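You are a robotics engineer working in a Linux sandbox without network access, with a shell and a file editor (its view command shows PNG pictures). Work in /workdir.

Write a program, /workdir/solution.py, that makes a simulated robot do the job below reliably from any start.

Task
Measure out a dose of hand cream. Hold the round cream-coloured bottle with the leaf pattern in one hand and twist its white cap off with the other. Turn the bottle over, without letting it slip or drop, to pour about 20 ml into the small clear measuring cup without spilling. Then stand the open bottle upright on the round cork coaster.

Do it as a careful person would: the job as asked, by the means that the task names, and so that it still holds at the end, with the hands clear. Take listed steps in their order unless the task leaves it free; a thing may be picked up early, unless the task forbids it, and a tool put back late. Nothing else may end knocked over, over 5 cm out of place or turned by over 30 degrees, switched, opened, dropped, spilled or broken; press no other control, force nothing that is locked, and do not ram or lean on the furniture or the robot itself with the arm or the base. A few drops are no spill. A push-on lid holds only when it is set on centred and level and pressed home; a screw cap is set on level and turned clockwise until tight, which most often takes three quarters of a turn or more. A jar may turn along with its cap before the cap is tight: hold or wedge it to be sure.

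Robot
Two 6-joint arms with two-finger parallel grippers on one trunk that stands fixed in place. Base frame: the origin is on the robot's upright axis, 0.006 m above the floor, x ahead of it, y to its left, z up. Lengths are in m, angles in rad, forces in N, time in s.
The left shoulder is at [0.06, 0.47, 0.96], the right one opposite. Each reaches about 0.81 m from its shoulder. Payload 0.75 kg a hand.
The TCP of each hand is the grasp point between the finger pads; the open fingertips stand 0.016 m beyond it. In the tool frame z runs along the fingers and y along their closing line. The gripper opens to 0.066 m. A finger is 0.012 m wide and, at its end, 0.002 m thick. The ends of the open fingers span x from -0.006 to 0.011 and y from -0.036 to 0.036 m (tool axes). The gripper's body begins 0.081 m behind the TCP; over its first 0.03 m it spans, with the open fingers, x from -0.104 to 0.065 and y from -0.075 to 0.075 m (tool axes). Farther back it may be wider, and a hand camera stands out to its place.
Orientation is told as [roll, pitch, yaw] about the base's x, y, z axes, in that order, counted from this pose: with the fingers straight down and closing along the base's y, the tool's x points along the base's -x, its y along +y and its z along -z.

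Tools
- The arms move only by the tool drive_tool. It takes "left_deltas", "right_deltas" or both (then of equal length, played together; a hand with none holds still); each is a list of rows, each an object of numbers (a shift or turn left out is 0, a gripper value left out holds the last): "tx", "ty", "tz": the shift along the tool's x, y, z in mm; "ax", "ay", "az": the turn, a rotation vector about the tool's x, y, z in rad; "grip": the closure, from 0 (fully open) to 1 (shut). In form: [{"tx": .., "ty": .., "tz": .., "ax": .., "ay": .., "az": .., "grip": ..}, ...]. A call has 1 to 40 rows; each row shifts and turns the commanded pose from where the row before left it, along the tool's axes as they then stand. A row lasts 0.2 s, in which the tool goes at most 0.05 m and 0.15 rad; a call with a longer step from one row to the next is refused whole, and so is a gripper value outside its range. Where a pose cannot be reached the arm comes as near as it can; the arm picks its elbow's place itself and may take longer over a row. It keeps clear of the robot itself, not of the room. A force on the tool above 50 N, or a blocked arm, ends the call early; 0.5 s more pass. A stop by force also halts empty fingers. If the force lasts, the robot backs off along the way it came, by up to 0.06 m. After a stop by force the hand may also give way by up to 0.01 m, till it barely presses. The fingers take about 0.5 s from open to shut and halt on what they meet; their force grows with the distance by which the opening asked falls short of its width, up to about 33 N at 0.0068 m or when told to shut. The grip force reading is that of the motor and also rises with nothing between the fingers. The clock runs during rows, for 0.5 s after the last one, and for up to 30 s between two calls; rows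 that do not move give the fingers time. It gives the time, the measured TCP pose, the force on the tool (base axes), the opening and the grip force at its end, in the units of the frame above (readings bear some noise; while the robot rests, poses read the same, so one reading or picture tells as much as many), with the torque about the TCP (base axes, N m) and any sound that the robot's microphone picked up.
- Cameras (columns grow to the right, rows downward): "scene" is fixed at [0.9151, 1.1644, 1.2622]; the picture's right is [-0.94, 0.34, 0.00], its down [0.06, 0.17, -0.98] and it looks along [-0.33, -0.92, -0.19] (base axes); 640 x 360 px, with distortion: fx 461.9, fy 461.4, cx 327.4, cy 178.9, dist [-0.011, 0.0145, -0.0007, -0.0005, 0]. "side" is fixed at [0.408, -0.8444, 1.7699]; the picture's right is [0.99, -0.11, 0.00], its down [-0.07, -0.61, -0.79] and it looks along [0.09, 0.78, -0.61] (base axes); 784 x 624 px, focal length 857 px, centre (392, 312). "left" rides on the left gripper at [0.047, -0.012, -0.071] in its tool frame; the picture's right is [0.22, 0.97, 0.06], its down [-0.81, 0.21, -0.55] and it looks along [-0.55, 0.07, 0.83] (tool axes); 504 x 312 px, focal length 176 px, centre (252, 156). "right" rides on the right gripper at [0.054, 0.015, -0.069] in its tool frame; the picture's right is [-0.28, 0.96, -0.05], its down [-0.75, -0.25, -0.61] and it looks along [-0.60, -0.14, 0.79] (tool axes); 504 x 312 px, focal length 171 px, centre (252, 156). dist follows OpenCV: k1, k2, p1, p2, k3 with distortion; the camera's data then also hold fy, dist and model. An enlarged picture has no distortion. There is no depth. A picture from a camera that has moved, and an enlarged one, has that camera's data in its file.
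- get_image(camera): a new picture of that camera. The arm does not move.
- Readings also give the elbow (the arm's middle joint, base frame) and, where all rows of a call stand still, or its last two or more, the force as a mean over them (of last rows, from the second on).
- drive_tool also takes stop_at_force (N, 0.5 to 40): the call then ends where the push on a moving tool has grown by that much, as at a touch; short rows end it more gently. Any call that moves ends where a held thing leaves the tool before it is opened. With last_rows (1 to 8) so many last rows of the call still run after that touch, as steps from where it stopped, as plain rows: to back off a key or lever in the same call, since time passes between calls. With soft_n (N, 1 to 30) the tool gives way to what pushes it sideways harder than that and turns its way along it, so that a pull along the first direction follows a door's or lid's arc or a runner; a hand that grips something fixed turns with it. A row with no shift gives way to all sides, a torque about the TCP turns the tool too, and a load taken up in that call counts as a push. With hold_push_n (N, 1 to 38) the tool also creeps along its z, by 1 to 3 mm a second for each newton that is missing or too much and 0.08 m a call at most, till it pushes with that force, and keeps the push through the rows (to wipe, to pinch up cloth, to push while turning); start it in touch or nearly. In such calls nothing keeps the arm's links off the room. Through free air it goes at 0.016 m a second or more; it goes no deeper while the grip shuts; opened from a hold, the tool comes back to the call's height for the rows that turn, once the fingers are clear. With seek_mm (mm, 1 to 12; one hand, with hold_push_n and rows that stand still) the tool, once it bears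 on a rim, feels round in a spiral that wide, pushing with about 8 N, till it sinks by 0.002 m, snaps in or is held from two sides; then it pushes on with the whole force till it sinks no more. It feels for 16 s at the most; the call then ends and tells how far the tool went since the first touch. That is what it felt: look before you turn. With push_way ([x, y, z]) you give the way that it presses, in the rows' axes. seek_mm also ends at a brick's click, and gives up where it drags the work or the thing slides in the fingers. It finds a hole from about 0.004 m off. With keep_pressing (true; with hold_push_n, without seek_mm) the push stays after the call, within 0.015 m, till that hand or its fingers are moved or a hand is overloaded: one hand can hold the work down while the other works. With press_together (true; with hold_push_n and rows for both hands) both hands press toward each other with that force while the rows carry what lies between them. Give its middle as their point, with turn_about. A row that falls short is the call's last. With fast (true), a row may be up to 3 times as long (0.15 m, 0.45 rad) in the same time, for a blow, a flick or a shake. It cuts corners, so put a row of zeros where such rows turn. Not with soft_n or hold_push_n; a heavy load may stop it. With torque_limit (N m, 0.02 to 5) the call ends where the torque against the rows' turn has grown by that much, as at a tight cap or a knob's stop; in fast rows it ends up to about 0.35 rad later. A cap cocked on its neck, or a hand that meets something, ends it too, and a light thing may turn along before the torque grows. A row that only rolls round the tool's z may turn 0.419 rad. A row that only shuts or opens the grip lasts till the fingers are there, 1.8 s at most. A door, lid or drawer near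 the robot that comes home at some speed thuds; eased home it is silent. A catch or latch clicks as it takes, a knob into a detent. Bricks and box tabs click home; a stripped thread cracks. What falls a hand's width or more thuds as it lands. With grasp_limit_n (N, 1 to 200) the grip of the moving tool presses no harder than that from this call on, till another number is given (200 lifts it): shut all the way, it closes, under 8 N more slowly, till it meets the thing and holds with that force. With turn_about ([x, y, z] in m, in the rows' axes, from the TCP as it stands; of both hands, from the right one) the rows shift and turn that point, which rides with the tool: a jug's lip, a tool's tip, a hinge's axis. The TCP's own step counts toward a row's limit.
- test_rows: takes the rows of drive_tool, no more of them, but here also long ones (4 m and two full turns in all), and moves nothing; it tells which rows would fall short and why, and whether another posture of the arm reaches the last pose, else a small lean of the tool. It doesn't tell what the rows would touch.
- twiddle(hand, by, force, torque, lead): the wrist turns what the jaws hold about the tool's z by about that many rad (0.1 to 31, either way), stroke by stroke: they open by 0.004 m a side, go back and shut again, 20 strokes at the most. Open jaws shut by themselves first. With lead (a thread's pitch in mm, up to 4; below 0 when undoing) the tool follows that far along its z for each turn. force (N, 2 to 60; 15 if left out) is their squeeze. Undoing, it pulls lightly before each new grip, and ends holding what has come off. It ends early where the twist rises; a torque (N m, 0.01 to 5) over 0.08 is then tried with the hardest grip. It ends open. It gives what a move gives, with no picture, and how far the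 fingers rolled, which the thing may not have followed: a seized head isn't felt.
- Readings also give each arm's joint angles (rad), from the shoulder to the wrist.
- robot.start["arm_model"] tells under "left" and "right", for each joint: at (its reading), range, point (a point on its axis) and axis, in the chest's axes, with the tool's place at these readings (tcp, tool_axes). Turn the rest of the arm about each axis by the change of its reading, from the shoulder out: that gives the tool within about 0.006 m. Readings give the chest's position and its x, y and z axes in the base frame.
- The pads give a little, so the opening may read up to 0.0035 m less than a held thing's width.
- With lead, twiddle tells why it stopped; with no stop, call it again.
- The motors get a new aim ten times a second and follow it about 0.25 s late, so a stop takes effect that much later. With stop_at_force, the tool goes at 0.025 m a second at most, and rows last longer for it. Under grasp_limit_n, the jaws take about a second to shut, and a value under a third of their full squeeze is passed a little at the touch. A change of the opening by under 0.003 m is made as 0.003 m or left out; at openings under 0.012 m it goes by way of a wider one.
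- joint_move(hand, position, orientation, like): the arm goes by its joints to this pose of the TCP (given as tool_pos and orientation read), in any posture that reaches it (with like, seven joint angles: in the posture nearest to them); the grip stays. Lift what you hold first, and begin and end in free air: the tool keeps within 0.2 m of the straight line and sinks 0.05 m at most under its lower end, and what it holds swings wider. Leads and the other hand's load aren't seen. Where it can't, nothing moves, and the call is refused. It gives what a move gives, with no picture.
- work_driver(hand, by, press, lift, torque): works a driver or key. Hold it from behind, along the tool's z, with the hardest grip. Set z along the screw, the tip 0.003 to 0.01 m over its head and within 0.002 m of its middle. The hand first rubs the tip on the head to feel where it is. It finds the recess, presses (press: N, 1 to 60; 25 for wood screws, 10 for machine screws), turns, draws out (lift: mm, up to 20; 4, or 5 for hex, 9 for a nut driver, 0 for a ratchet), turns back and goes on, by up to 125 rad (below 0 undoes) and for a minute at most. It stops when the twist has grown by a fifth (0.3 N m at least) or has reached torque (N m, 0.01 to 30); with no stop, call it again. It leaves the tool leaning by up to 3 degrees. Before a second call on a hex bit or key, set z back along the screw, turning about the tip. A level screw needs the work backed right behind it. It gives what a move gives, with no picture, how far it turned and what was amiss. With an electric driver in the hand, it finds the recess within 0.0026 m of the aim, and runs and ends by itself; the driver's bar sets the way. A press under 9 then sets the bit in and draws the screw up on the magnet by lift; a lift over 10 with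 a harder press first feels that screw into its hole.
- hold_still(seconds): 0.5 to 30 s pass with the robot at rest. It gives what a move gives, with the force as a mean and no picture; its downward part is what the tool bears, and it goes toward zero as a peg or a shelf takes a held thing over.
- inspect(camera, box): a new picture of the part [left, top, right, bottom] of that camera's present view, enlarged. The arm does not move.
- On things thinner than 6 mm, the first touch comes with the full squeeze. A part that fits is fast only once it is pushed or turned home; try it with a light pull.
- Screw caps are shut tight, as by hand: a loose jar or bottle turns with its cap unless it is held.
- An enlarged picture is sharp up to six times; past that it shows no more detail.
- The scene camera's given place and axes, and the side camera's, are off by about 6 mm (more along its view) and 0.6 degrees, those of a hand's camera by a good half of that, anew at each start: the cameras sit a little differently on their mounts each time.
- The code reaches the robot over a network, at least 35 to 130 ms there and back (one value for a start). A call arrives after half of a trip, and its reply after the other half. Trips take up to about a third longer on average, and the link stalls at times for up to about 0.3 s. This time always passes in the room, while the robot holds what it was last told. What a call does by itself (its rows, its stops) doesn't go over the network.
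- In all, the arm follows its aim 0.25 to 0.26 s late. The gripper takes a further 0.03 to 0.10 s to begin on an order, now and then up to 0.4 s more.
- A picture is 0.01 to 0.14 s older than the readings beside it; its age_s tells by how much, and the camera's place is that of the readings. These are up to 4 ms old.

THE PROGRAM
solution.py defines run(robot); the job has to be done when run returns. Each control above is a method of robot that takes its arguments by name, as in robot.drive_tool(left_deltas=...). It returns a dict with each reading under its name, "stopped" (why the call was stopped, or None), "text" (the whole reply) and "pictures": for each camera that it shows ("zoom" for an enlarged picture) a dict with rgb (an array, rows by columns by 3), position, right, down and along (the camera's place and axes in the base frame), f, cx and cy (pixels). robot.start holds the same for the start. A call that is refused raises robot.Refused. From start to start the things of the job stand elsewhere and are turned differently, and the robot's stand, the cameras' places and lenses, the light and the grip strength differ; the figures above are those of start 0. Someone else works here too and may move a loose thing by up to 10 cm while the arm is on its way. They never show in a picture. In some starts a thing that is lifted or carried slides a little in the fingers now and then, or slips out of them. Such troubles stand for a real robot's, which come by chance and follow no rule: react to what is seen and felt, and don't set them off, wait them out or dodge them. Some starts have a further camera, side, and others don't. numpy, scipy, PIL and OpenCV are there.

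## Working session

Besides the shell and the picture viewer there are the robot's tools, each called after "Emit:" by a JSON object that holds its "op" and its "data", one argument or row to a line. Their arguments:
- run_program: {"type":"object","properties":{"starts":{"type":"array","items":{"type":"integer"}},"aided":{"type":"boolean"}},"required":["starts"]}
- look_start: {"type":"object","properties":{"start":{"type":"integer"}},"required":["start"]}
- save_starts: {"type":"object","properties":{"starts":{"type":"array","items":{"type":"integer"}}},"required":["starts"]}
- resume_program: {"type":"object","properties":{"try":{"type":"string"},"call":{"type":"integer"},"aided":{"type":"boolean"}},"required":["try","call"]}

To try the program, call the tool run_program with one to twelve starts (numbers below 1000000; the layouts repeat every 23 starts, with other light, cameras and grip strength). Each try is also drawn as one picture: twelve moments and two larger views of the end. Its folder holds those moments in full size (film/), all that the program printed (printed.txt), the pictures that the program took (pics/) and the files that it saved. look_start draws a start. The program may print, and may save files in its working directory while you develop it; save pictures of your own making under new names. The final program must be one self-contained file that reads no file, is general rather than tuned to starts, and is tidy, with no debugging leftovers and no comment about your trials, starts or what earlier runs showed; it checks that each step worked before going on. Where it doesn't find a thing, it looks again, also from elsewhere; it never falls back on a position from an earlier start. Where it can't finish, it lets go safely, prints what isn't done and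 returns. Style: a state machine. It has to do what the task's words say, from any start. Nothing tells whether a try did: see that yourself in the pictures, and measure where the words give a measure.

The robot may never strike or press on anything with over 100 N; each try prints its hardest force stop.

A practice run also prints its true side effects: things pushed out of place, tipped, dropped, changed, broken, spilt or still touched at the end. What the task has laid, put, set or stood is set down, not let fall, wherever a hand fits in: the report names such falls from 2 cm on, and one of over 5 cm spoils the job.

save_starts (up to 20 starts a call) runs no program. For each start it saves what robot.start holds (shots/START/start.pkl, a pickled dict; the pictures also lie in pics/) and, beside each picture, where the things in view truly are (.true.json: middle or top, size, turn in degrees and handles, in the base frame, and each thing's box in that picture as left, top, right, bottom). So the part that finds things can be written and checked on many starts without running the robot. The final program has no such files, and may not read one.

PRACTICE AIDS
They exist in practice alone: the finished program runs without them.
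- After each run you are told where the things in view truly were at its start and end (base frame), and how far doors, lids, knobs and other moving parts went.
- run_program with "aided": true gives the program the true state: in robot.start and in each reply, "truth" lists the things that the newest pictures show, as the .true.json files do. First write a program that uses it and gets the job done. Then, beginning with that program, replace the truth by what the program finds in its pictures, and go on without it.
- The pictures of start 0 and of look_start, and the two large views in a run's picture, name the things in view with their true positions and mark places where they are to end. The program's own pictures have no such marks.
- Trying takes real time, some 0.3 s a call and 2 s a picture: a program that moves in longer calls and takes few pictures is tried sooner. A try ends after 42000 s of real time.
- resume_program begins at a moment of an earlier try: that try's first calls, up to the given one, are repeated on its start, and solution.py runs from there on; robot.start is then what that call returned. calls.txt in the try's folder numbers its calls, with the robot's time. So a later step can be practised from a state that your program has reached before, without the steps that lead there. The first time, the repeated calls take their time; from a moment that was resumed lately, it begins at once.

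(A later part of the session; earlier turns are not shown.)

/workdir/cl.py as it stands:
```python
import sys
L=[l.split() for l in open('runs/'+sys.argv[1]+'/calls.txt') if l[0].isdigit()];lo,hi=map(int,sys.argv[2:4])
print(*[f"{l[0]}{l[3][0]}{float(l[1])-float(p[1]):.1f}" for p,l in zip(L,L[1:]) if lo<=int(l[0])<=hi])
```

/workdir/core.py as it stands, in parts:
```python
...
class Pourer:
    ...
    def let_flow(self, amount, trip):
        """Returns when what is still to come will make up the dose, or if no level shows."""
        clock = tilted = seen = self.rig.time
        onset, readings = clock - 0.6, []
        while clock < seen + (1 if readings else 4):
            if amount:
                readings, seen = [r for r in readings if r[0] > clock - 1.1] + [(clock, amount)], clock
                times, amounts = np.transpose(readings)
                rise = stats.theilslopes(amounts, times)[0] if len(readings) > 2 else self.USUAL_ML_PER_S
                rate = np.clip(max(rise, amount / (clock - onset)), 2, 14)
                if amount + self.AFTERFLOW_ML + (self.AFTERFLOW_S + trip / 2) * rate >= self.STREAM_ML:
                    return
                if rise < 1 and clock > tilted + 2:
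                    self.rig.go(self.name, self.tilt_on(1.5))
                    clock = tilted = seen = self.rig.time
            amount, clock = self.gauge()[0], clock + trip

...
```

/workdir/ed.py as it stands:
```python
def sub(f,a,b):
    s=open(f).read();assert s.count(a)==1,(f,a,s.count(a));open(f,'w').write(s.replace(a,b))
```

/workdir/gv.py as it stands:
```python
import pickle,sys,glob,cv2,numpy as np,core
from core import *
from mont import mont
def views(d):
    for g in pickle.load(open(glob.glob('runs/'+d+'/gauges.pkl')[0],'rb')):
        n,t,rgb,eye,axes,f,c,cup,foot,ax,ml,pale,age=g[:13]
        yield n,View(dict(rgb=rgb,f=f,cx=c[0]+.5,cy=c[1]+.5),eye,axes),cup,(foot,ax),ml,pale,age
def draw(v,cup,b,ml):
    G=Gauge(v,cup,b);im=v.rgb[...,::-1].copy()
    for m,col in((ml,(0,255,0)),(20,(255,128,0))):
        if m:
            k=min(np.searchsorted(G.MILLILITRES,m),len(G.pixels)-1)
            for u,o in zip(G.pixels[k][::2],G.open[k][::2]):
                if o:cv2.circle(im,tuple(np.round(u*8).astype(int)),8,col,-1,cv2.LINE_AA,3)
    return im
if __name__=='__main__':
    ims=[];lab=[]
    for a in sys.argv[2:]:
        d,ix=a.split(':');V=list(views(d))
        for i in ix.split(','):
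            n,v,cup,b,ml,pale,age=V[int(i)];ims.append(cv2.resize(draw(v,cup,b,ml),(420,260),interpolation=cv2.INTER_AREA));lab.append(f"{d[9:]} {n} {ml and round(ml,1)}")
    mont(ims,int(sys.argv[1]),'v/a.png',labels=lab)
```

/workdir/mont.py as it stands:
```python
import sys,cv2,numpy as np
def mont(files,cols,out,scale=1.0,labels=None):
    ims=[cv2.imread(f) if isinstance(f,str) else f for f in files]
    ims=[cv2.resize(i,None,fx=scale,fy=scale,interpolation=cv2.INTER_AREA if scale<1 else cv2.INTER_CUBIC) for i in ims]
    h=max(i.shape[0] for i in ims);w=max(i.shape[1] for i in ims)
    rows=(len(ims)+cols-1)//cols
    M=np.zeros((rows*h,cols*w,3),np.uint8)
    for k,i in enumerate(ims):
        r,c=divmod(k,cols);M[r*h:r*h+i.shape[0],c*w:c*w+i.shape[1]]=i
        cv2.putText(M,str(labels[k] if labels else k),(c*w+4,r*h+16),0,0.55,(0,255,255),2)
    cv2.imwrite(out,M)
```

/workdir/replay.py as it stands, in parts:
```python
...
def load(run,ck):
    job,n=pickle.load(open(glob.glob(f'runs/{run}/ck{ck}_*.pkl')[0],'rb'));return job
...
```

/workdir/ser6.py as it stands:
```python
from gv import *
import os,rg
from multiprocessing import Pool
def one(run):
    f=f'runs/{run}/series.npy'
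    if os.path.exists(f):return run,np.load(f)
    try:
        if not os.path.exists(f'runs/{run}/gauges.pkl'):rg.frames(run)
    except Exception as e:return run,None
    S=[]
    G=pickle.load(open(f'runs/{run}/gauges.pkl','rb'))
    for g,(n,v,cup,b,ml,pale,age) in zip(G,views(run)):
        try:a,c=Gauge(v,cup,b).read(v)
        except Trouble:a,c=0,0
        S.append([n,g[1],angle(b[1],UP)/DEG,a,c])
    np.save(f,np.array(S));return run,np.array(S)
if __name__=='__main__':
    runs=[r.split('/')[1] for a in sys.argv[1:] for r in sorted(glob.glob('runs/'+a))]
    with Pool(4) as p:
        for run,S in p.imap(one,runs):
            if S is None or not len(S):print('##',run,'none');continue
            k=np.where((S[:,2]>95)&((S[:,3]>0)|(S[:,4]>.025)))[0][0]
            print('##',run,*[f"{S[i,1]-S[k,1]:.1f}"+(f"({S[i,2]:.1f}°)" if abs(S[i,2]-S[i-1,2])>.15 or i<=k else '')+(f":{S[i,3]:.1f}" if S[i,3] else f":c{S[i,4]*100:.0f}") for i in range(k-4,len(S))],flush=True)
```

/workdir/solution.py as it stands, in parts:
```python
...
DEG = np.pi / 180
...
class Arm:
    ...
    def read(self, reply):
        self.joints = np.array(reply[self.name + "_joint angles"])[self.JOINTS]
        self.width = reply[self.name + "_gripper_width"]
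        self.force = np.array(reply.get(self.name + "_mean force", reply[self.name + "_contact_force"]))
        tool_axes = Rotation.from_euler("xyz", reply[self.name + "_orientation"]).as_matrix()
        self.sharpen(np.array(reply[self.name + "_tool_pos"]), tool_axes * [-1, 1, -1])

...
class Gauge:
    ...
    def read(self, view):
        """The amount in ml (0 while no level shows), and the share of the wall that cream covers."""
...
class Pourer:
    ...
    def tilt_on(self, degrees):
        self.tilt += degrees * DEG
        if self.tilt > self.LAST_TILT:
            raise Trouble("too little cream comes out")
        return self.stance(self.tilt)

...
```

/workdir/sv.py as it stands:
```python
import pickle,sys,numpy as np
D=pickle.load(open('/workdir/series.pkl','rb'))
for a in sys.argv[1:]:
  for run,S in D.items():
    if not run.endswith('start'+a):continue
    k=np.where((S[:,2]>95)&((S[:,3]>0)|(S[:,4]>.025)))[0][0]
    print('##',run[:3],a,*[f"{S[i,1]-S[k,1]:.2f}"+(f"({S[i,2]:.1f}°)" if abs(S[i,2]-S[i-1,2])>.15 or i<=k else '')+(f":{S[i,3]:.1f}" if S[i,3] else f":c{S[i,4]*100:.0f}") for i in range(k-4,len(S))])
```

```bash
cd /workdir && cat ser4.py
```

```text
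import pickle,numpy as np
from scipy import stats
D=pickle.load(open('/workdir/series.pkl','rb'));P=[]
for run,S in D.items():
    if not len(S):continue
    hi=np.where((S[:,2]>95)&(S[:,3]>0))[0]
    if len(hi)<3:continue
    k=hi[0]
    while k+1<len(S) and S[k+1,2]>95:k+=1
    j=hi[0]
    while S[j,1]-S[j-1,1]<.72:j-=1
    aft=[]
    for s in S[k+1:]:
        if s[2]>95:break
        if s[3]:aft.append(s[3])
    if not(aft and S[k,3]):continue
    W=S[j:k+1];g=np.diff(W[:,1])
    if g.max()>.72:continue
    trip=g[g<np.median(g)+.15].mean()
    rest=[s[3] for s in S[k+1:] if s[2]<70]
    P.append(dict(run=run[1:3]+'_'+run[9:],t=W[:,1]-W[0,1],a=W[:,3],c=W[:,4],trip=trip,fin=aft[-1],tilt=W[0,2],step=S[j,2]-S[j-1,2],step2=S[j,2]-S[j-2,2],gap=S[j,1]-S[j-1,1],rest=rest))
for p in P:
    m=p['a']>0;t,a=p['t'][m],p['a'][m];w=t>t[-1]-1.3
    p['r'],b=stats.theilslopes(a[w],t[w])[:2];p['b']=np.median(a[w]-p['r']*t[w]);p['t10']=(10-p['b'])/p['r'] if a[w][0]<11 else t[np.argmax(a>10)]
    p['aft']=p['fin']-(p['b']+p['r']*t[-1])
if __name__=='__main__':
  print(len(P))
  print(*[f"{p['run']} r{p['r']:.0f} T{p['t10']:.1f} {p['tilt']:.0f}° +{p['aft']:.1f};" for p in sorted(P,key=lambda p:p['t10'])])
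  X={k:np.array([p[k] for p in P]) for k in('r','t10','tilt','step','step2','trip','aft')};X['m']=10/(X['t10']+.6)
  for k in X:print(k,np.corrcoef(X[k],X['r'])[0,1].round(2),np.corrcoef(X[k],X['aft'])[0,1].round(2),end='; ')
  print();print([(p['run'],np.round(p['rest'],1).tolist()) for p in P if len(p['rest'])>3])
  for ks in (['r'],['m'],['r','m'],['r','m','trip'],['r','tilt'],['r','step2']):
    A=np.c_[np.ones(len(P)),*[X[k] for k in ks]];c=np.linalg.lstsq(A,X['aft'],rcond=None)[0];print(ks,c.round(2),(X['aft']-A@c).std().round(2))
```

Emit:
{"op": "save_starts", "data": {
  "starts": [2313,2315,3450,3452,3457,3461,3462,3468,3471]
}}

```text
shots/2313: start.pkl, pics/000_scene.true.json, pics/000_right.true.json, pics/000_left.true.json, pics/000_side.true.json
shots/2315: start.pkl, pics/000_scene.true.json, pics/000_right.true.json, pics/000_left.true.json, pics/000_side.true.json
shots/3450: start.pkl, pics/000_scene.true.json, pics/000_right.true.json, pics/000_left.true.json, pics/000_side.true.json
shots/3452: start.pkl, pics/000_scene.true.json, pics/000_right.true.json, pics/000_left.true.json, pics/000_side.true.json
shots/3457: start.pkl, pics/000_scene.true.json, pics/000_right.true.json, pics/000_left.true.json, pics/000_side.true.json
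shots/3461: start.pkl, pics/000_scene.true.json, pics/000_right.true.json, pics/000_left.true.json, pics/000_side.true.json
shots/3462: start.pkl, pics/000_scene.true.json, pics/000_right.true.json, pics/000_left.true.json, pics/000_side.true.json
shots/3468: start.pkl, pics/000_scene.true.json, pics/000_right.true.json, pics/000_left.true.json, pics/000_side.true.json
shots/3471: start.pkl, pics/000_scene.true.json, pics/000_right.true.json, pics/000_left.true.json, pics/000_side.true.json
```

```bash
cd /workdir && sed -i 's/Pool(4)/Pool(2)/' ser6.py && timeout 570 python ser6.py '044*' '040*' | cut -c1-420
```

```text
## 044_start2312 26.7(58.4°):20.2 26.9(58.4°):19.8 -4.7(58.6°):c0 -4.5(58.7°):c0 0.0(102.0°):c3 1.5(103.2°):c2 2.5(104.0°):c2 3.5(104.6°):c2 4.5(105.6°):c1 5.5(106.7°):c1 6.5(107.3°):c1 7.4(108.4°):c1 8.4(109.1°):c0 9.6(110.3°):c0 10.6(111.0°):6.1 10.7:7.4 10.9:8.4 11.0:9.3 11.2:10.3 11.3:11.4 26.7(58.4°):20.2 26.9:19.8
## 044_start3450 -4.1(111.4°):c0 -3.1(112.4°):c0 -2.1(113.7°):c0 -1.1(114.4°):c0 0.0(115.5°):c7 0.2:c22 0.3:c8 0.5:c23 0.7:c16 0.9:c20 1.0:c34 1.2:8.4 1.3:9.7 1.5:11.2 5.5(55.5°):19.8 5.7:19.7
## 044_start3452 -4.1(106.0°):c0 -3.1(107.5°):c0 -2.0(108.1°):c0 -1.0(108.9°):c0 0.0(110.1°):2.9 0.1:4.8 0.3:5.1 0.4:6.3 0.5:7.0 0.6:9.2 0.8:9.4 0.9:10.1 1.0:11.7 4.6(54.0°):19.3 4.8:19.3
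## 044_start3457 -3.8(113.8°):c0 -2.8(114.3°):c0 -2.0(115.6°):c0 -1.0(116.6°):c0 0.0(117.1°):c12 0.1:c2 0.2:c2 0.3:c9 0.4:c14 0.5:c7 0.6:c24 0.7:c12 0.8:c25 0.9:7.1 1.0:7.4 1.1:7.6 1.2:8.3 1.3:9.2 1.4:9.4 1.5:10.2 1.6:10.6 1.7:11.3 1.8:11.6 1.9:12.0 2.0:12.4 2.2:12.7 2.3:12.8 2.4:13.6 6.6(60.1°):18.8 6.8:18.7
## 044_start3461 -4.1(105.3°):c0 -3.2(106.3°):c0 -1.9(107.5°):c0 -1.0(108.3°):c0 0.0(108.9°):c6 0.1:c2 0.2:c0 0.4:c0 0.5:c0 0.6:c16 0.8:c1 1.0:c1 1.1:c10 1.2:c2 1.4:c4 1.5:3.4 1.6:4.7 1.7:c6 1.9:6.0 2.0:c17 2.1:6.0 2.3:5.8 3.4(110.9°):11.4 3.5:12.2 3.7:13.0 7.2(56.8°):17.8 7.4:17.6 11.9(95.9°):16.9 17.1(57.0°):17.7 17.3:17.6 21.6(96.0°):16.3 26.8(57.1°):20.3 27.0:20.2 27.3:c0
## 044_start3462 -4.3(106.8°):c0 -3.0(108.3°):c0 -2.1(108.8°):c0 -1.2(110.0°):c0 0.0(110.6°):c4 0.1:c17 0.2:c11 0.3:3.7 0.5:5.0 0.6:c34 0.7:7.0 0.9:7.4 1.0:8.3 1.1:9.4 1.2:9.7 1.3:10.7 1.4:11.3 1.6:11.8 1.7:12.5 5.5(57.8°):19.1 5.6:19.1
## 044_start3468 -3.8(110.3°):c0 -3.0(111.3°):c0 -2.0(112.3°):c0 -1.1(113.3°):c0 0.0(114.1°):c6 0.1:c9 0.2:c4 0.3:c17 0.4:c5 0.5:c4 0.6:c16 0.7:c13 0.8:2.4 0.9:5.6 1.0:6.7 1.1:8.8 5.6(55.0°):18.6 5.8:18.6
## 044_start3471 -3.6(108.7°):c0 -2.8(110.1°):c0 -1.9(110.8°):c1 -1.0(111.6°):c1 0.0(112.4°):8.2 0.1:9.4 0.2:10.0 4.3(58.0°):17.7 4.4:17.5 9.7(97.5°):16.1 15.2(58.1°):21.2 15.4:20.8
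## 040_start2312 -4.0(106.1°):c1 -3.0(106.9°):c1 -2.0(107.6°):c1 -1.0(108.6°):c1 0.0(110.0°):c21 0.2:c18 0.3:c0 0.5:c0 0.7:c0 0.8:c0 0.9:c0 1.1:c9 1.3:c11 1.4:c0 1.6:2.8 1.7:4.4 1.8:3.8 2.0:5.1 2.2:6.5 2.3:7.4 2.5:8.1 2.6:9.4 2.8:10.1 2.9:11.1 3.1:12.8 15.8(58.1°):20.6 16.0:20.6
## 040_start2313 -3.5(109.0°):c0 -2.7(109.3°):c0 -1.7(111.0°):c0 -0.8(111.6°):c0 0.0(112.2°):c13 0.1:c2 0.2:c2 0.2:c3 0.3:c16 0.4:c4 0.5:c4 0.6:c20 0.6:c9 0.7:c7 0.8:c19 0.9:c9 1.0:c9 1.0:4.9 1.1:5.6 1.2:5.8 1.3:6.3 1.4:6.6 1.5:6.5 1.5:7.7 1.6:8.4 1.7:8.3 1.8:8.4 1.9:9.4 2.0:9.6 2.0:10.3 2.1:10.3 2.2:11.1 2.2:11.2 2.3:11.5 2.4:11.5 2.5:12.0 2.6:12.3 2.7:12.9 2.7:13.1 2.8:13.2 2.9:14.0 3.0:14.1 3.1:14.0 3.2:13.8 3.2:1
## 040_start2314 -3.8(112.7°):c0 -2.9(113.1°):c0 -2.0(114.5°):c0 -0.9(115.3°):c0 0.0(116.3°):c18 0.1:c4 0.2:c4 0.3:c11 0.4:c22 0.5:c18 0.6:c15 0.7:4.8 0.8:7.3 4.3(58.9°):15.3 4.4:14.8 8.6(96.4°):13.6 13.4(59.2°):16.1 13.6:16.2 17.7(96.2°):14.5 22.5(59.3°):17.7 22.7:17.8 27.2(96.0°):16.1 31.9(58.9°):19.8 32.0:19.9
## 040_start2315 -3.7(113.6°):c0 -2.8(114.3°):c0 -1.9(115.6°):c0 -1.0(116.3°):c0 0.0(117.3°):c13 0.1:c16 0.2:c6 0.3:c16 0.5:c13 0.6:c27 0.7:5.7 0.8:8.6 0.9:9.3 4.7(62.4°):19.5 4.8:19.6
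```

```bash
cd /workdir && cp series.pkl series_old.pkl && python - <<'E'
import pickle,glob,numpy as np
D=pickle.load(open('series_old.pkl','rb'))
for f in sorted(glob.glob('runs/04*/series.npy')):
    r=f.split('/')[1]
    if r in('040_start2312','044_start2312'):continue
    D[r]=np.load(f)
pickle.dump(D,open('series.pkl','wb'))
E
python ser4.py | tail -8 | cut -c1-400
cat > ser7.py <<'E'
from ser4 import *
def sim(a0=3.5,b=.48,lead=.6,hi=14,nmin=2,usual=7,aim=19,span=0):
    out=[]
    for p in P:
        R=[];t=p['t'];stop=None;first=None
        for i,a in enumerate(p['a']):
            ck=i*p['trip']
            if not a:continue
            if first is None:first=ck
            R=[r for r in R if r[0]>ck-1.1]+[(ck,a)];T,A=np.transpose(R)
            r=stats.theilslopes(A,T)[0] if len(R)>nmin and ck-first>=span else usual
            r=max(r,a/(ck+lead))
            pred=a+a0+(b+.5*p['trip'])*np.clip(r,2,hi)
            if pred>=aim:stop=i;break
        out.append(p['fin']+aim-pred+p['r']*p['trip']/2 if stop is None else p['fin']-p['r']*(t[-1]-t[stop]))
    return np.array(out)
for k in (dict(),dict(usual=10),dict(usual=12),dict(usual=14),dict(usual=12,aim=18.5),dict(usual=12,aim=18),dict(usual=14,aim=18),dict(usual=12,nmin=3),dict(usual=12,a0=3.2,b=.55)):
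    o=sim(**k);print(k,o.mean().round(1),o.std().round(2),np.sort(o)[[0,1,2,3,-6,-5,-4,-3,-2,-1]].round(1),'<18.5:',(o<18.5).sum(),'of',len(o),[P[i]['run'] for i in np.argsort(o)[-3:]])
E
python ser7.py
python - <<'E'
import pickle,numpy as np
D=pickle.load(open('/workdir/series.pkl','rb'))
# first readings and pours with few readings
for run,S in D.items():
    if not len(S):continue
    hi=np.where((S[:,2]>100)&(S[:,3]>0))[0]
    if len(hi) and S[hi[0],3]>8.5:
        print(run,[round(x,1) for x in S[hi[:6],3]],'->',[round(s[3],1) for s in S[hi[0]:] if s[2]<70 and s[3]][:2])
E
```

```text
r 1.0 0.64; t10 -0.49 -0.45; tilt 0.38 0.29; step 0.04 0.26; step2 -0.01 0.29; trip -0.08 0.1; aft 0.64 1.0; m 0.44 0.46; 
[('26_252', [18.8, 18.9, 18.2, 19.4, 21.0]), ('40_2314', [15.3, 14.8, 16.1, 16.2, 17.7, 17.8, 19.8, 19.9]), ('44_3471', [17.7, 17.5, 21.2, 20.8]), ('46_4602', [18.3, 18.1, 20.5, 20.5]), ('46_4609', [17.7, 17.8, 20.2, 20.2, 0.0])]
['r'] [4.82 0.31] 1.52
['m'] [5.03 0.35] 1.75
['r', 'm'] [4.14 0.26 0.17] 1.47
['r', 'm', 'trip'] [ 2.8   0.27  0.18 10.88] 1.43
['r', 'tilt'] [0.66 0.3  0.04] 1.52
['r', 'step2'] [1.04 0.31 2.09] 1.4
{} 18.7 2.09 [13.5 14.2 14.2 15.9 21.9 22.2 22.9 23.8 24.2 25.7] <18.5: 38 of 82 ['34_1030', '46_4608', '26_7']
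{'usual': 10} 18.6 2.02 [13.5 14.2 14.2 15.9 21.8 22.2 22.9 22.9 23.8 25.7] <18.5: 38 of 82 ['46_4608', '34_1030', '26_7']
{'usual': 12} 18.4 1.97 [13.5 14.2 14.2 15.1 21.7 21.8 21.8 22.2 22.9 25.7] <18.5: 42 of 82 ['36_50321', '31_313', '26_7']
{'usual': 14} 18.0 2.1 [13.  13.5 14.2 14.5 21.7 21.8 21.8 22.2 22.9 23. ] <18.5: 48 of 82 ['36_50321', '31_313', '26_7']
{'usual': 12, 'aim': 18.5} 17.8 2.05 [13.  13.5 14.2 14.8 20.9 20.9 21.7 22.2 22.9 25.3] <18.5: 56 of 82 ['36_50321', '31_313', '26_7']
{'usual': 12, 'aim': 18} 17.3 2.05 [12.5 13.  14.  14.2 20.9 20.9 21.7 22.2 22.3 23. ] <18.5: 63 of 82 ['36_50321', '31_313', '26_7']
{'usual': 14, 'aim': 18} 16.9 2.32 [12.3 12.5 12.7 12.9 20.4 20.9 20.9 21.7 22.3 23. ] <18.5: 63 of 82 ['34_1030', '31_313', '26_7']
{'usual': 12, 'nmin': 3} 18.2 2.08 [13.5 14.2 14.2 14.5 21.7 21.8 21.8 22.2 22.9 25.7] <18.5: 44 of 82 ['36_50321', '31_313', '26_7']
{'usual': 12, 'a0': 3.2, 'b': 0.55} 18.0 2.17 [12.5 13.  14.2 14.8 21.7 21.8 21.8 22.2 22.9 25.7] <18.5: 50 of 82 ['36_50321', '31_313', '26_7']
028_start7 [np.float64(8.7), np.float64(8.5), np.float64(10.6), np.float64(11.7), np.float64(12.9), np.float64(13.2)] -> [np.float64(29.0)]
034_start1025 [np.float64(8.8), np.float64(9.7), np.float64(10.1), np.float64(11.3), np.float64(11.8), np.float64(12.7)] -> [np.float64(23.2), np.float64(23.0)]
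034_start1030 [np.float64(9.4), np.float64(10.1), np.float64(11.5)] -> [np.float64(23.7), np.float64(23.8)]
036_start20011 [np.float64(9.0), np.float64(9.5), np.float64(9.4), np.float64(10.6), np.float64(11.1), np.float64(12.5)] -> [np.float64(23.5), np.float64(23.0)]
036_start7919 [np.float64(9.2), np.float64(9.4), np.float64(11.5), np.float64(12.9)] -> [np.float64(19.7), np.float64(19.6)]
045_start4601 [np.float64(8.9), np.float64(10.6), np.float64(11.9)] -> [np.float64(22.1), np.float64(21.9)]
046_start4607 [np.float64(10.8)] -> [np.float64(21.1), np.float64(20.9)]
046_start4608 [np.float64(8.9), np.float64(11.5), np.float64(12.8)] -> [np.float64(24.3), np.float64(24.2)]
046_start4610 [np.float64(8.8), np.float64(9.2), np.float64(10.1), np.float64(10.5), np.float64(11.1), np.float64(11.4)] -> [np.float64(19.4), np.float64(19.3)]
```

```bash
cd /workdir && python - <<'E'
from ed import sub
import inspect,ed
print(inspect.getsource(ed))
E
grep -n "USUAL_ML\|FASTEST_ML" src/*.py
```

```text
def sub(f,a,b):
    s=open(f).read();assert s.count(a)==1,(f,a,s.count(a));open(f,'w').write(s.replace(a,b))

src/j_pour.py:13:    USUAL_ML_PER_S = 7.0
src/j_pour.py:152:                rise = stats.theilslopes(amounts, times)[0] if len(readings) > 2 else self.USUAL_ML_PER_S
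```

```bash
cd /workdir && python - <<'E'
from ed import sub
f='src/j_pour.py'
sub(f,"    USUAL_ML_PER_S = 7.0\n","    TOP_ML_PER_S = 14.0  # the fastest stream, reckoned with till the true rate has been measured\n")
sub(f,"else self.USUAL_ML_PER_S","else self.TOP_ML_PER_S")
sub(f,"amount / (clock - onset)), 2, 14)","amount / (clock - onset)), 2, self.TOP_ML_PER_S)")
E
cat src/[a-k]_*.py > core.py; cp core.py solution.py; cp core.py final_v5.py; diff final_v4.py final_v5.py; awk 'length>110' solution.py | wc -l; python -c "import solution"
```

```text
1343c1343
<     USUAL_ML_PER_S = 7.0
---
>     TOP_ML_PER_S = 14.0  # the fastest stream, reckoned with till the true rate has been measured
1482,1483c1482,1483
<                 rise = stats.theilslopes(amounts, times)[0] if len(readings) > 2 else self.USUAL_ML_PER_S
<                 rate = np.clip(max(rise, amount / (clock - onset)), 2, 14)
---
>                 rise = stats.theilslopes(amounts, times)[0] if len(readings) > 2 else self.TOP_ML_PER_S
>                 rate = np.clip(max(rise, amount / (clock - onset)), 2, self.TOP_ML_PER_S)
0
```

Emit:
{"op": "run_program", "data": {
  "starts": [5763,5764,5765,5766,5768,5769,5771,5772]
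}}

```text
start 5763: the program ran to its end; ended at 209 s after 200 calls; force stops 0; side effects: none; picture: runs/049_start5763/film.png
truly, at the start (base frame, m): hand cream bottle middle [0.631, -0.008, 0.966], turned -112.0 degrees; measuring cup middle [0.567, -0.21, 0.909], turned -36.0 degrees; cork coaster middle [0.718, 0.139, 0.884], turned 89.0 degrees; lid middle [0.631, -0.008, 1.045], turned -112.0 degrees
truly, at the end (base frame, m): hand cream bottle middle [0.718, 0.139, 0.97], turned -91.0 degrees; measuring cup middle [0.567, -0.21, 0.909], turned -36.0 degrees; cork coaster middle [0.719, 0.139, 0.884], turned 89.0 degrees; lid middle [0.442, 0.158, 0.89], turned 80.0 degrees
truly, parts that move: second sideboard drawer slides from 0 (shut) to 288 (open) mm: 0 at the start, 0 to 0 on the way, 0 at the end; third sideboard drawer slides from 0 (shut) to 288 (open) mm: 0 at the start, 0 to 0 on the way, 0 at the end; lantern switch turns from -7 (shut) to 7 (open) degrees: -7 at the start, -7 to -7 on the way, -7 at the end; first sideboard drawer slides from 0 (shut) to 288 (open) mm: 0 at the start, 0 to 0 on the way, 0 at the end; radio volume knob turns from 0 (shut) to 270 (open) degrees: 0 at the start, 0 to 0 on the way, 0 at the end
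The cup holds 19.6 ml.

start 5764: the program ran to its end; ended at 193 s after 194 calls; force stops 0; side effects: none; picture: runs/049_start5764/film.png
truly, at the start (base frame, m): hand cream bottle middle [0.444, 0.052, 0.967], turned 113.0 degrees; measuring cup middle [0.569, -0.252, 0.911], turned 91.0 degrees; cork coaster middle [0.674, 0.059, 0.886], turned -161.0 degrees; lid middle [0.444, 0.052, 1.047], turned 113.0 degrees
truly, at the end (base frame, m): hand cream bottle middle [0.678, 0.054, 0.972], turned 122.0 degrees; measuring cup middle [0.569, -0.252, 0.911], turned 91.0 degrees; cork coaster middle [0.675, 0.058, 0.886], turned -161.0 degrees; lid middle [0.465, 0.153, 0.891], turned -64.0 degrees; rechargeable lantern middle [0.493, 0.58, 0.998], turned -53.0 degrees; lantern switch middle [0.454, 0.55, 0.919], turned to -7.0 degrees (shut -7.0, open 7.0)
truly, parts that move: lantern switch turns from -7 (shut) to 7 (open) degrees: -7 at the start, -7 to -7 on the way, -7 at the end; second sideboard drawer slides from 0 (shut) to 288 (open) mm: 0 at the start, 0 to 0 on the way, 0 at the end; first sideboard drawer slides from 0 (shut) to 288 (open) mm: 0 at the start, 0 to 0 on the way, 0 at the end; third sideboard drawer slides from 0 (shut) to 288 (open) mm: 0 at the start, 0 to 0 on the way, 0 at the end; radio volume knob turns from 0 (shut) to 270 (open) degrees: 0 at the start, 0 to 0 on the way, 0 at the end; radio tuning knob turns from 0 (shut) to 270 (open) degrees: 0 at the start, 0 to 0 on the way, 0 at the end
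The cup holds 20.9 ml.

start 5765: the program ran to its end; ended at 183 s after 189 calls; force stops 0; side effects: none; picture: runs/049_start5765/film.png
truly, at the start (base frame, m): hand cream bottle middle [0.48, -0.175, 0.955], turned -162.0 degrees; measuring cup middle [0.649, -0.356, 0.899], turned -24.0 degrees; cork coaster middle [0.604, 0.063, 0.873], turned -104.0 degrees; lid middle [0.48, -0.175, 1.034], turned -162.0 degrees; lantern switch middle [0.554, 0.567, 0.906], turned to -7.0 degrees (shut -7.0, open 7.0); rechargeable lantern middle [0.601, 0.552, 0.986], turned -108.0 degrees
truly, at the end (base frame, m): hand cream bottle middle [0.608, 0.064, 0.96], turned -152.0 degrees; measuring cup middle [0.649, -0.356, 0.899], turned -24.0 degrees; cork coaster middle [0.605, 0.064, 0.873], turned -104.0 degrees; lid middle [0.461, 0.157, 0.879], turned 35.0 degrees
truly, parts that move: lantern switch turns from -7 (shut) to 7 (open) degrees: -7 at the start, -7 to -7 on the way, -7 at the end; third sideboard drawer slides from 0 (shut) to 288 (open) mm: 0 at the start, 0 to 0 on the way, 0 at the end; second sideboard drawer slides from 0 (shut) to 288 (open) mm: 0 at the start, 0 to 0 on the way, 0 at the end; first sideboard drawer slides from 0 (shut) to 288 (open) mm: 0 at the start, 0 to 0 on the way, 0 at the end; radio volume knob turns from 0 (shut) to 270 (open) degrees: 0 at the start, 0 to 0 on the way, 0 at the end; radio tuning knob turns from 0 (shut) to 270 (open) degrees: 0 at the start, 0 to 0 on the way, 0 at the end
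The cup holds 24.5 ml, which is too much.

start 5766: the program ran to its end; ended at 176 s after 177 calls; force stops 0; side effects: none; picture: runs/049_start5766/film.png
truly, at the start (base frame, m): hand cream bottle middle [0.623, -0.408, 0.963], turned 111.0 degrees; measuring cup middle [0.711, -0.358, 0.906], turned -1.0 degrees; cork coaster middle [0.581, -0.192, 0.881], turned 109.0 degrees; rechargeable lantern middle [0.449, 0.304, 0.994], turned -37.0 degrees; lantern switch middle [0.42, 0.264, 0.914], turned to -7.0 degrees (shut -7.0, open 7.0); lid middle [0.623, -0.408, 1.042], turned 111.0 degrees
truly, at the end (base frame, m): hand cream bottle middle [0.583, -0.188, 0.967], turned 133.0 degrees; measuring cup middle [0.711, -0.358, 0.906], turned -1.0 degrees; cork coaster middle [0.583, -0.19, 0.881], turned 110.0 degrees; rechargeable lantern middle [0.449, 0.304, 0.994], turned -37.0 degrees; lantern switch middle [0.42, 0.264, 0.914], turned to -7.0 degrees (shut -7.0, open 7.0); lid middle [0.426, 0.119, 0.887], turned -22.0 degrees
truly, parts that move: lantern switch turns from -7 (shut) to 7 (open) degrees: -7 at the start, -7 to -7 on the way, -7 at the end; second sideboard drawer slides from 0 (shut) to 288 (open) mm: 0 at the start, 0 to 0 on the way, 0 at the end; third sideboard drawer slides from 0 (shut) to 288 (open) mm: 0 at the start, 0 to 0 on the way, 0 at the end; first sideboard drawer slides from 0 (shut) to 288 (open) mm: 0 at the start, 0 to 0 on the way, 0 at the end
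The cup holds 18.9 ml.

start 5768: the program ran to its end; ended at 212 s after 199 calls; force stops 0; side effects: none; picture: runs/049_start5768/film.png
truly, at the start (base frame, m): hand cream bottle middle [0.5, 0.299, 0.973], turned 134.0 degrees; measuring cup middle [0.722, 0.143, 0.916], turned 85.0 degrees; cork coaster middle [0.681, 0.333, 0.891], turned -63.0 degrees; lid middle [0.5, 0.299, 1.052], turned 134.0 degrees; table lamp switch middle [0.571, -0.445, 0.981], slid to -0.0 (shut 0.0, open 0.002); table lamp middle [0.65, -0.418, 1.099], turned -72.0 degrees
truly, at the end (base frame, m): hand cream bottle middle [0.683, 0.332, 0.978], turned 143.0 degrees; measuring cup middle [0.722, 0.143, 0.916], turned 85.0 degrees; cork coaster middle [0.683, 0.333, 0.891], turned -63.0 degrees; lid middle [0.465, -0.153, 0.897], turned -106.0 degrees; table lamp switch middle [0.571, -0.445, 0.981], slid to -0.0 (shut 0.0, open 0.002)
truly, parts that move: table lamp switch slides from 0 (shut) to 2 (open) mm: -0 at the start, -0 to -0 on the way, -0 at the end; ceiling fan dial turns from 0 (shut) to 120 (open) degrees: -0 at the start, -0 to -0 on the way, -0 at the end; radio volume knob turns from 0 (shut) to 270 (open) degrees: 0 at the start, 0 to 0 on the way, 0 at the end; second sideboard drawer slides from 0 (shut) to 288 (open) mm: 0 at the start, 0 to 0 on the way, 0 at the end; third sideboard drawer slides from 0 (shut) to 288 (open) mm: 0 at the start, 0 to 0 on the way, 0 at the end; radio tuning knob turns from 0 (shut) to 270 (open) degrees: 0 at the start, 0 to 0 on the way, 0 at the end; fourth sideboard drawer slides from 0 (shut) to 288 (open) mm: -0 at the start, -0 to -0 on the way, -0 at the end
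The cup holds 21.0 ml.

start 5769: the program ran to its end; ended at 182 s after 169 calls; force stops 0; side effects: none; picture: runs/049_start5769/film.png
truly, at the start (base frame, m): hand cream bottle middle [0.414, -0.102, 0.956], turned -154.0 degrees; measuring cup middle [0.548, -0.217, 0.9], turned 120.0 degrees; cork coaster middle [0.68, -0.053, 0.874], turned -170.0 degrees; lid middle [0.414, -0.102, 1.035], turned -154.0 degrees; lantern switch middle [0.525, 0.507, 0.907], turned to -7.0 degrees (shut -7.0, open 7.0); rechargeable lantern middle [0.569, 0.528, 0.987], turned -64.0 degrees
truly, at the end (base frame, m): hand cream bottle middle [0.681, -0.053, 0.961], turned -140.0 degrees; measuring cup middle [0.548, -0.217, 0.9], turned 120.0 degrees; cork coaster middle [0.68, -0.053, 0.874], turned -170.0 degrees; lid middle [0.448, 0.155, 0.88], turned 69.0 degrees
truly, parts that move: lantern switch turns from -7 (shut) to 7 (open) degrees: -7 at the start, -7 to -7 on the way, -7 at the end; second sideboard drawer slides from 0 (shut) to 288 (open) mm: 0 at the start, 0 to 0 on the way, 0 at the end; third sideboard drawer slides from 0 (shut) to 288 (open) mm: 0 at the start, 0 to 0 on the way, 0 at the end; first sideboard drawer slides from 0 (shut) to 288 (open) mm: 0 at the start, 0 to 0 on the way, 0 at the end
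The cup holds 20.5 ml.

start 5771: the program ran to its end; ended at 217 s after 189 calls; force stops 0; side effects: none; picture: runs/049_start5771/film.png
truly, at the start (base frame, m): hand cream bottle middle [0.567, 0.003, 0.962], turned -165.0 degrees; measuring cup middle [0.723, -0.168, 0.906], turned -67.0 degrees; cork coaster middle [0.715, 0.163, 0.881], turned 154.0 degrees; lid middle [0.567, 0.003, 1.042], turned -165.0 degrees
truly, at the end (base frame, m): hand cream bottle middle [0.717, 0.161, 0.967], turned -136.0 degrees; measuring cup middle [0.723, -0.168, 0.906], turned -67.0 degrees; cork coaster middle [0.716, 0.163, 0.881], turned 154.0 degrees; rechargeable lantern middle [0.433, 0.626, 0.993], turned -137.0 degrees; lid middle [0.437, 0.16, 0.886], turned 22.0 degrees
truly, parts that move: second sideboard drawer slides from 0 (shut) to 288 (open) mm: 0 at the start, 0 to 0 on the way, 0 at the end; third sideboard drawer slides from 0 (shut) to 288 (open) mm: 0 at the start, 0 to 0 on the way, 0 at the end; first sideboard drawer slides from 0 (shut) to 288 (open) mm: 0 at the start, 0 to 0 on the way, 0 at the end; radio volume knob turns from 0 (shut) to 270 (open) degrees: 0 at the start, 0 to 0 on the way, 0 at the end; radio tuning knob turns from 0 (shut) to 270 (open) degrees: 0 at the start, 0 to 0 on the way, 0 at the end
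The cup holds 19.9 ml.

start 5772: the program ran to its end; ended at 174 s after 171 calls; force stops 0; side effects: none; picture: runs/049_start5772/film.png
truly, at the start (base frame, m): hand cream bottle middle [0.531, -0.057, 0.954], turned 22.0 degrees; measuring cup middle [0.661, -0.096, 0.898], turned 87.0 degrees; cork coaster middle [0.558, 0.061, 0.872], turned 86.0 degrees; lid middle [0.531, -0.057, 1.033], turned 22.0 degrees; rechargeable lantern middle [0.474, 0.461, 0.985], turned -140.0 degrees
truly, at the end (base frame, m): hand cream bottle middle [0.559, 0.063, 0.959], turned 28.0 degrees; measuring cup middle [0.661, -0.096, 0.898], turned 87.0 degrees; cork coaster middle [0.558, 0.061, 0.872], turned 86.0 degrees; rechargeable lantern middle [0.474, 0.461, 0.985], turned -140.0 degrees; lid middle [0.451, 0.161, 0.878], turned -144.0 degrees
truly, parts that move: lantern switch turns from -7 (shut) to 7 (open) degrees: -7 at the start, -7 to -7 on the way, -7 at the end; second sideboard drawer slides from 0 (shut) to 288 (open) mm: 0 at the start, 0 to 0 on the way, 0 at the end; third sideboard drawer slides from 0 (shut) to 288 (open) mm: 0 at the start, 0 to 0 on the way, 0 at the end; first sideboard drawer slides from 0 (shut) to 288 (open) mm: 0 at the start, 0 to 0 on the way, 0 at the end
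The cup holds 20.3 ml.
```

Emit:
{"op": "save_starts", "data": {
  "starts": [5763,5764,5765,5766,5768,5769,5771,5772]
}}

```text
shots/5763: start.pkl, pics/000_scene.true.json, pics/000_right.true.json, pics/000_left.true.json, pics/000_side.true.json
shots/5764: start.pkl, pics/000_scene.true.json, pics/000_right.true.json, pics/000_left.true.json, pics/000_side.true.json
shots/5765: start.pkl, pics/000_scene.true.json, pics/000_right.true.json, pics/000_left.true.json, pics/000_side.true.json
shots/5766: start.pkl, pics/000_scene.true.json, pics/000_right.true.json, pics/000_left.true.json, pics/000_side.true.json
shots/5768: start.pkl, pics/000_scene.true.json, pics/000_right.true.json, pics/000_left.true.json, pics/000_side.true.json
shots/5769: start.pkl, pics/000_scene.true.json, pics/000_right.true.json, pics/000_left.true.json, pics/000_side.true.json
shots/5771: start.pkl, pics/000_scene.true.json, pics/000_right.true.json, pics/000_left.true.json, pics/000_side.true.json
shots/5772: start.pkl, pics/000_scene.true.json, pics/000_right.true.json, pics/000_left.true.json, pics/000_side.true.json
```

```bash
cd /workdir && timeout 570 python ser6.py '049*' | cut -c1-520; python cl.py 049_start5765 95 160
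```

```text
## 049_start5763 -3.9(113.0°):c0 -2.9(114.0°):c0 -2.0(114.7°):c0 -1.1(115.7°):c0 0.0(116.8°):c22 0.1:c9 0.2:c23 0.3:5.3 0.5:6.4 0.6:7.3 0.7:8.2 0.8:9.7 0.9:10.4 1.0:11.2 1.2:11.9 4.8(56.9°):19.8 5.0:19.8
## 049_start5764 -3.4(107.2°):c0 -2.5(108.4°):c0 -1.7(109.1°):c0 -0.9(109.9°):c2 0.0(111.1°):c4 0.1:c23 0.1:c9 0.2:c6 0.3:c7 0.4:c22 0.4:c20 0.5:6.3 0.6:6.4 0.7:6.8 0.8:7.8 0.9:8.0 0.9:8.4 1.0:9.2 1.1:9.9 1.2:10.6 1.2:10.4 1.3:11.0 1.4:11.3 1.5:11.9 4.7(59.7°):21.2 4.8:20.8
## 049_start5765 -3.5(119.5°):c0 -2.7(120.7°):c0 -1.8(121.6°):c0 -0.9(121.8°):c0 0.0(123.7°):c19 0.0:c27 0.1:c13 0.2:c21 0.3:c17 0.4:c25 0.5:5.7 0.6:7.1 0.7:8.9 4.3(62.4°):24.7 4.4:24.6
## 049_start5766 -3.6(112.8°):c0 -2.7(113.9°):c0 -1.8(114.8°):c0 -1.0(115.5°):c0 0.0(116.8°):c15 0.1:c11 0.2:c10 0.3:c10 0.3:c4 0.4:c15 0.5:c15 0.6:c10 0.7:c23 0.8:c18 0.9:4.5 1.0:6.8 1.1:8.5 4.7(57.1°):19.0 4.8:18.9
## 049_start5768 -3.7(111.4°):c0 -2.7(112.7°):c0 -1.8(113.4°):c0 -0.9(114.3°):c0 0.0(114.9°):c4 0.1:c2 0.2:c11 0.3:c7 0.4:c9 0.5:c7 0.6:c13 0.7:c16 0.8:c22 0.9:3.5 1.0:6.7 1.1:8.7 6.3(55.4°):16.7 6.4:16.3 12.1(95.9°):15.7 18.6(55.3°):18.0 18.8:17.9 25.0(95.8°):16.6 31.4(55.4°):21.1 31.5:21.0
## 049_start5769 -4.0(107.8°):c0 -3.0(109.0°):c0 -2.0(109.3°):c0 -1.0(110.8°):c0 0.0(111.5°):8.2 3.4(59.7°):16.7 3.6:15.2 8.1(96.2°):16.2 13.0(59.1°):16.6 13.2:16.7
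## 049_start5771 -3.9(111.1°):c0 -3.0(112.2°):c0 -2.1(113.3°):c0 -1.2(113.9°):c0 0.0(115.0°):c4 0.9(115.6°):8.3 6.4(58.2°):20.4 6.6:19.9
## 049_start5772 -3.8(108.7°):c0 -2.9(109.3°):c0 -2.1(110.0°):c0 -0.9(111.3°):c0 0.0(111.8°):c5 0.8(112.9°):8.1 0.9:8.7 4.9(55.4°):17.4 5.1:17.5 9.7(97.0°):15.9 15.1(55.5°):20.4 15.3:20.3
95d1.6 96d1.2 97d2.2 98d2.0 99d1.3 100d4.3 101d4.2 102i0.1 103i0.1 104d1.7 105i0.1 106i0.2 107i0.1 108d0.9 109d2.0 110i0.1 111d0.9 112i0.0 113d0.9 114i0.0 115d0.9 116i0.1 117d0.8 118i0.1 119d0.8 120i0.0 121d0.8 122i0.1 123d0.8 124i0.1 125d1.1 126i0.1 127d1.0 128i0.0 129d0.8 130i0.1 131d0.8 132i0.1 133d0.9 134i0.0 135d0.8 136i0.1 137d0.8 138i0.0 139d0.9 140i0.0 141d0.8 142i0.1 143d0.9 144i0.1 145d0.7 146i0.1 147d0.8 148i0.1 149d0.8 150i0.0 151d0.9 152i0.0 153d0.8 154i0.1 155d0.8 156i0.1 157i0.0 158i0.1 159i0.1 160i0.1
```

```bash
cd /workdir && python - <<'E'
import pickle,glob,numpy as np
D=pickle.load(open('series_old.pkl','rb'))
for f in sorted(glob.glob('runs/0[45]*/series.npy')):
    r=f.split('/')[1]
    if r in('040_start2312','044_start2312'):continue
    D[r]=np.load(f)
pickle.dump(D,open('series.pkl','wb'))
E
cat > ser8.py <<'E'
from ser4 import *
import cv2
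im=np.full((420,1290,3),255,np.uint8)
def plot(x0,xs,ys,xr,yr,lab):
    cv2.rectangle(im,(x0+30,10),(x0+420,390),(0,0,0),1)
    for x,y,p in zip(xs,ys,P):
        u=(int(x0+30+390*(x-xr[0])/(xr[1]-xr[0])),int(390-380*(y-yr[0])/(yr[1]-yr[0])))
        s=np.clip((p['tilt']-107)/14,0,1)
        cv2.circle(im,u,4,(int(255*(1-s)),0,int(255*s)),-1)
    for x in np.linspace(*xr,5):cv2.putText(im,f'{x:g}',(int(x0+20+390*(x-xr[0])/(xr[1]-xr[0])),408),0,.4,(0,0,0))
    for y in np.linspace(*yr,5):cv2.putText(im,f'{y:g}',(x0+2,int(394-380*(y-yr[0])/(yr[1]-yr[0]))),0,.4,(0,0,0))
    cv2.putText(im,lab,(x0+40,28),0,.5,(0,0,0))
g=lambda k:[p[k] for p in P]
plot(0,g('tilt'),g('aft'),(104,128),(0,20),'afterflow vs tilt')
plot(430,g('r'),g('aft'),(0,28),(0,20),'afterflow vs rate')
plot(860,g('step'),g('aft'),(0,2.4),(0,20),'afterflow vs last step')
cv2.imwrite('v/a.png',im)
print(*[f"{p['run']} {p['tilt']:.0f}° s{p['step']:.1f} r{p['r']:.0f} +{p['aft']:.1f};" for p in sorted(P,key=lambda p:-p['tilt'])[:16]])
E
python ser8.py; python sv.py 7 | cut -c1-600
```

```text
49_5765 124° s1.9 r16 +15.7; 34_1030 122° s1.4 r10 +12.3; 32_321 118° s1.3 r9 +6.8; 30_308 118° s1.2 r5 +5.7; 34_1027 118° s0.6 r7 +5.4; 30_145 118° s1.2 r4 +6.4; 31_309 118° s0.9 r4 +4.3; 46_4600 118° s1.2 r6 +6.3; 40_2315 117° s1.0 r18 +10.3; 44_3457 117° s0.6 r4 +4.7; 45_4611 117° s1.0 r15 +8.1; 34_1041 117° s1.7 r6 +7.8; 27_240 117° s1.2 r5 +5.3; 32_319 117° s0.9 r9 +8.0; 49_5766 117° s1.3 r20 +10.4; 49_5763 117° s1.0 r8 +7.2;
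## 026 7 -3.40(106.5°):c0 -2.60(107.4°):c0 -1.70(108.3°):c0 -0.80(109.4°):c0 0.00(110.1°):c9 0.10:c0 0.20:c0 0.30:c0 0.40:c0 0.50:c0 0.60:c10 0.70:c0 0.80:c1 0.90:c0 0.90:c1 1.00:c2 1.10:c0 1.20:c15 1.30:c1 1.40:c1 1.50:c6 1.60:3.0 1.70:c5 1.80:c9 2.00:c7 2.10:c15 2.20:c10 2.30:8.3 2.40:8.8 2.50:8.7 2.60:8.7 2.70:9.0 2.80:9.6 2.80:10.3 2.90:10.5 3.00:10.5 3.10:11.1 3.20:11.4 3.30:11.5 3.40:12.5 3.50:12.8 3.60:13.0 3.70:13.3 3.80:14.0 3.90:14.3 4.00:13.8 4.10:15.0 4.10:15.2 4.20:15.3 4.30:15.9 4.40:15.8 4.50:16.8 4.60:17.1 4.70:17.3 4.80:17.7 4.90:18.0 5.00:17.9 5.10:18.4 5.20:18.7 5.30:19.1 5.Traceback (most recent call last):
  File "/workdir/sv.py", line 6, in <module>
    k=np.where((S[:,2]>95)&((S[:,3]>0)|(S[:,4]>.025)))[0][0]
                ~^^^^^
IndexError: too many indices for array: array is 1-dimensional, but 2 were indexed
```

View /workdir/v/a.png

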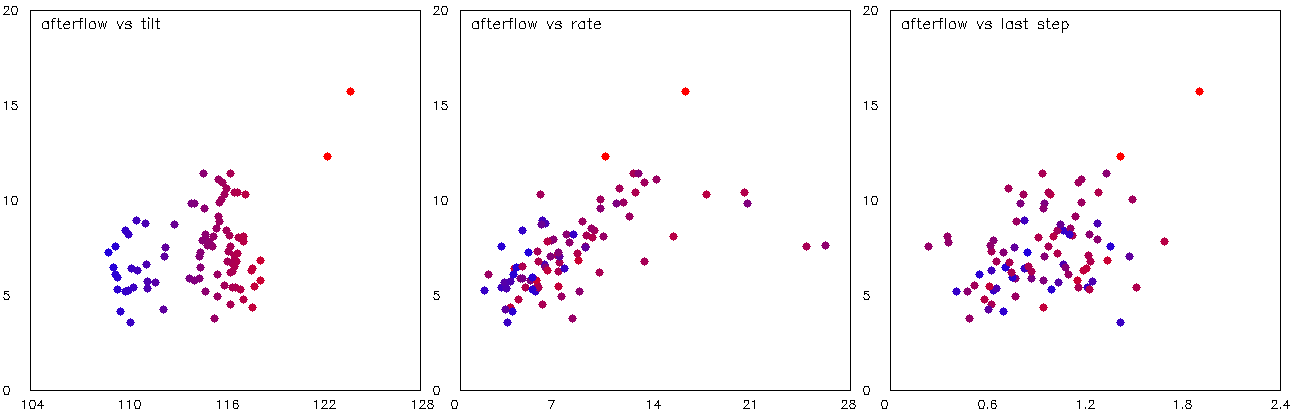

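```bash
cd /workdir && cat > ser9.py <<'E'
from ser4 import *
import re
for p in P:
    run=[r for r in D if r[1:3]+'_'+r[9:]==p['run']][0];S=D[run];src=open(f'runs/{run}/solution.py').read()
    p['cmd']=None
    if '58 * DEG, 100 * DEG' in src and 'tilt_on(0.9)' in src:
        k=np.where((S[:,2]>95)&(S[:,3]>0))[0][0]
        n=sum(1 for i in range(1,k+1) if S[i,2]>95 and S[i,1]-S[i-1,1]>.72)
        p['cmd']=100+.9*n
if __name__=='__main__':
  Q=[p for p in P if p['cmd']]
  d=np.array([p['tilt']-p['cmd'] for p in Q]);print(len(Q),d.mean(),d.std())
  print(*[f"{p['run'][3:]} {p['cmd']:.0f}/{p['tilt']:.0f} r{p['r']:.0f} +{p['aft']:.1f};" for p in sorted(Q,key=lambda p:-p['cmd'])])
E
python ser9.py; python gv.py 4 049_start5765:-14,-12,-11,-9,-6,-5,-3,-1
```

```text
55 0.5980518779597472 0.7419690001591188
1030 122/122 r10 +12.3; 5765 122/124 r16 +15.7; 4600 117/118 r6 +6.3; 1017 116/116 r6 +5.4; 1021 116/116 r6 +4.5; 1024 116/116 r10 +6.2; 1025 116/116 r7 +6.7; 1027 116/118 r7 +5.4; 1041 116/117 r6 +7.8; 310007 116/115 r8 +3.8; 3457 116/117 r4 +4.7; 4606 116/116 r11 +10.6; 4611 116/117 r15 +8.1; 4602 116/115 r10 +8.1; 4610 116/117 r4 +6.5; 5763 116/117 r8 +7.2; 1012 115/116 r12 +9.9; 1013 115/117 r6 +6.8; 1014 115/114 r11 +9.8; 1019 115/116 r7 +6.3; 1020 115/116 r10 +8.4; 1028 115/116 r7 +4.9; 1029 115/116 r13 +10.9; 20011 115/116 r9 +8.9; 50321 115/116 r12 +11.4; 7919 115/116 r13 +6.7; 2314 115/116 r25 +7.5; 2315 115/117 r18 +10.3; 4603 115/117 r13 +10.4; 4617 115/115 r8 +7.7; 4604 115/114 r7 +7.2; 5766 115/117 r20 +10.4; 5768 115/115 r26 +7.6; 654321 114/115 r10 +9.5; 3450 114/115 r9 +8.5; 3468 114/114 r21 +9.8; 4601 114/116 r10 +10.0; 4608 114/115 r13 +11.4; 4609 114/115 r9 +5.2; 1023 114/115 r9 +7.6; 2313 112/112 r3 +4.2; 5772 112/113 r6 +8.7; 1015 111/111 r3 +5.3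; 1033 111/112 r7 +7.0; 3452 111/110 r8 +8.2; 3471 111/112 r9 +7.5; 1031 110/110 r3 +3.6; 123457 110/110 r7 +6.4; 3462 110/111 r6 +6.3; 5764 110/111 r6 +8.8; 1022 109/110 r4 +4.1; 2312 109/111 r6 +8.9; 4620 109/109 r5 +5.3; 4605 109/109 r4 +6.1; 1026 108/109 r5 +7.2;
```

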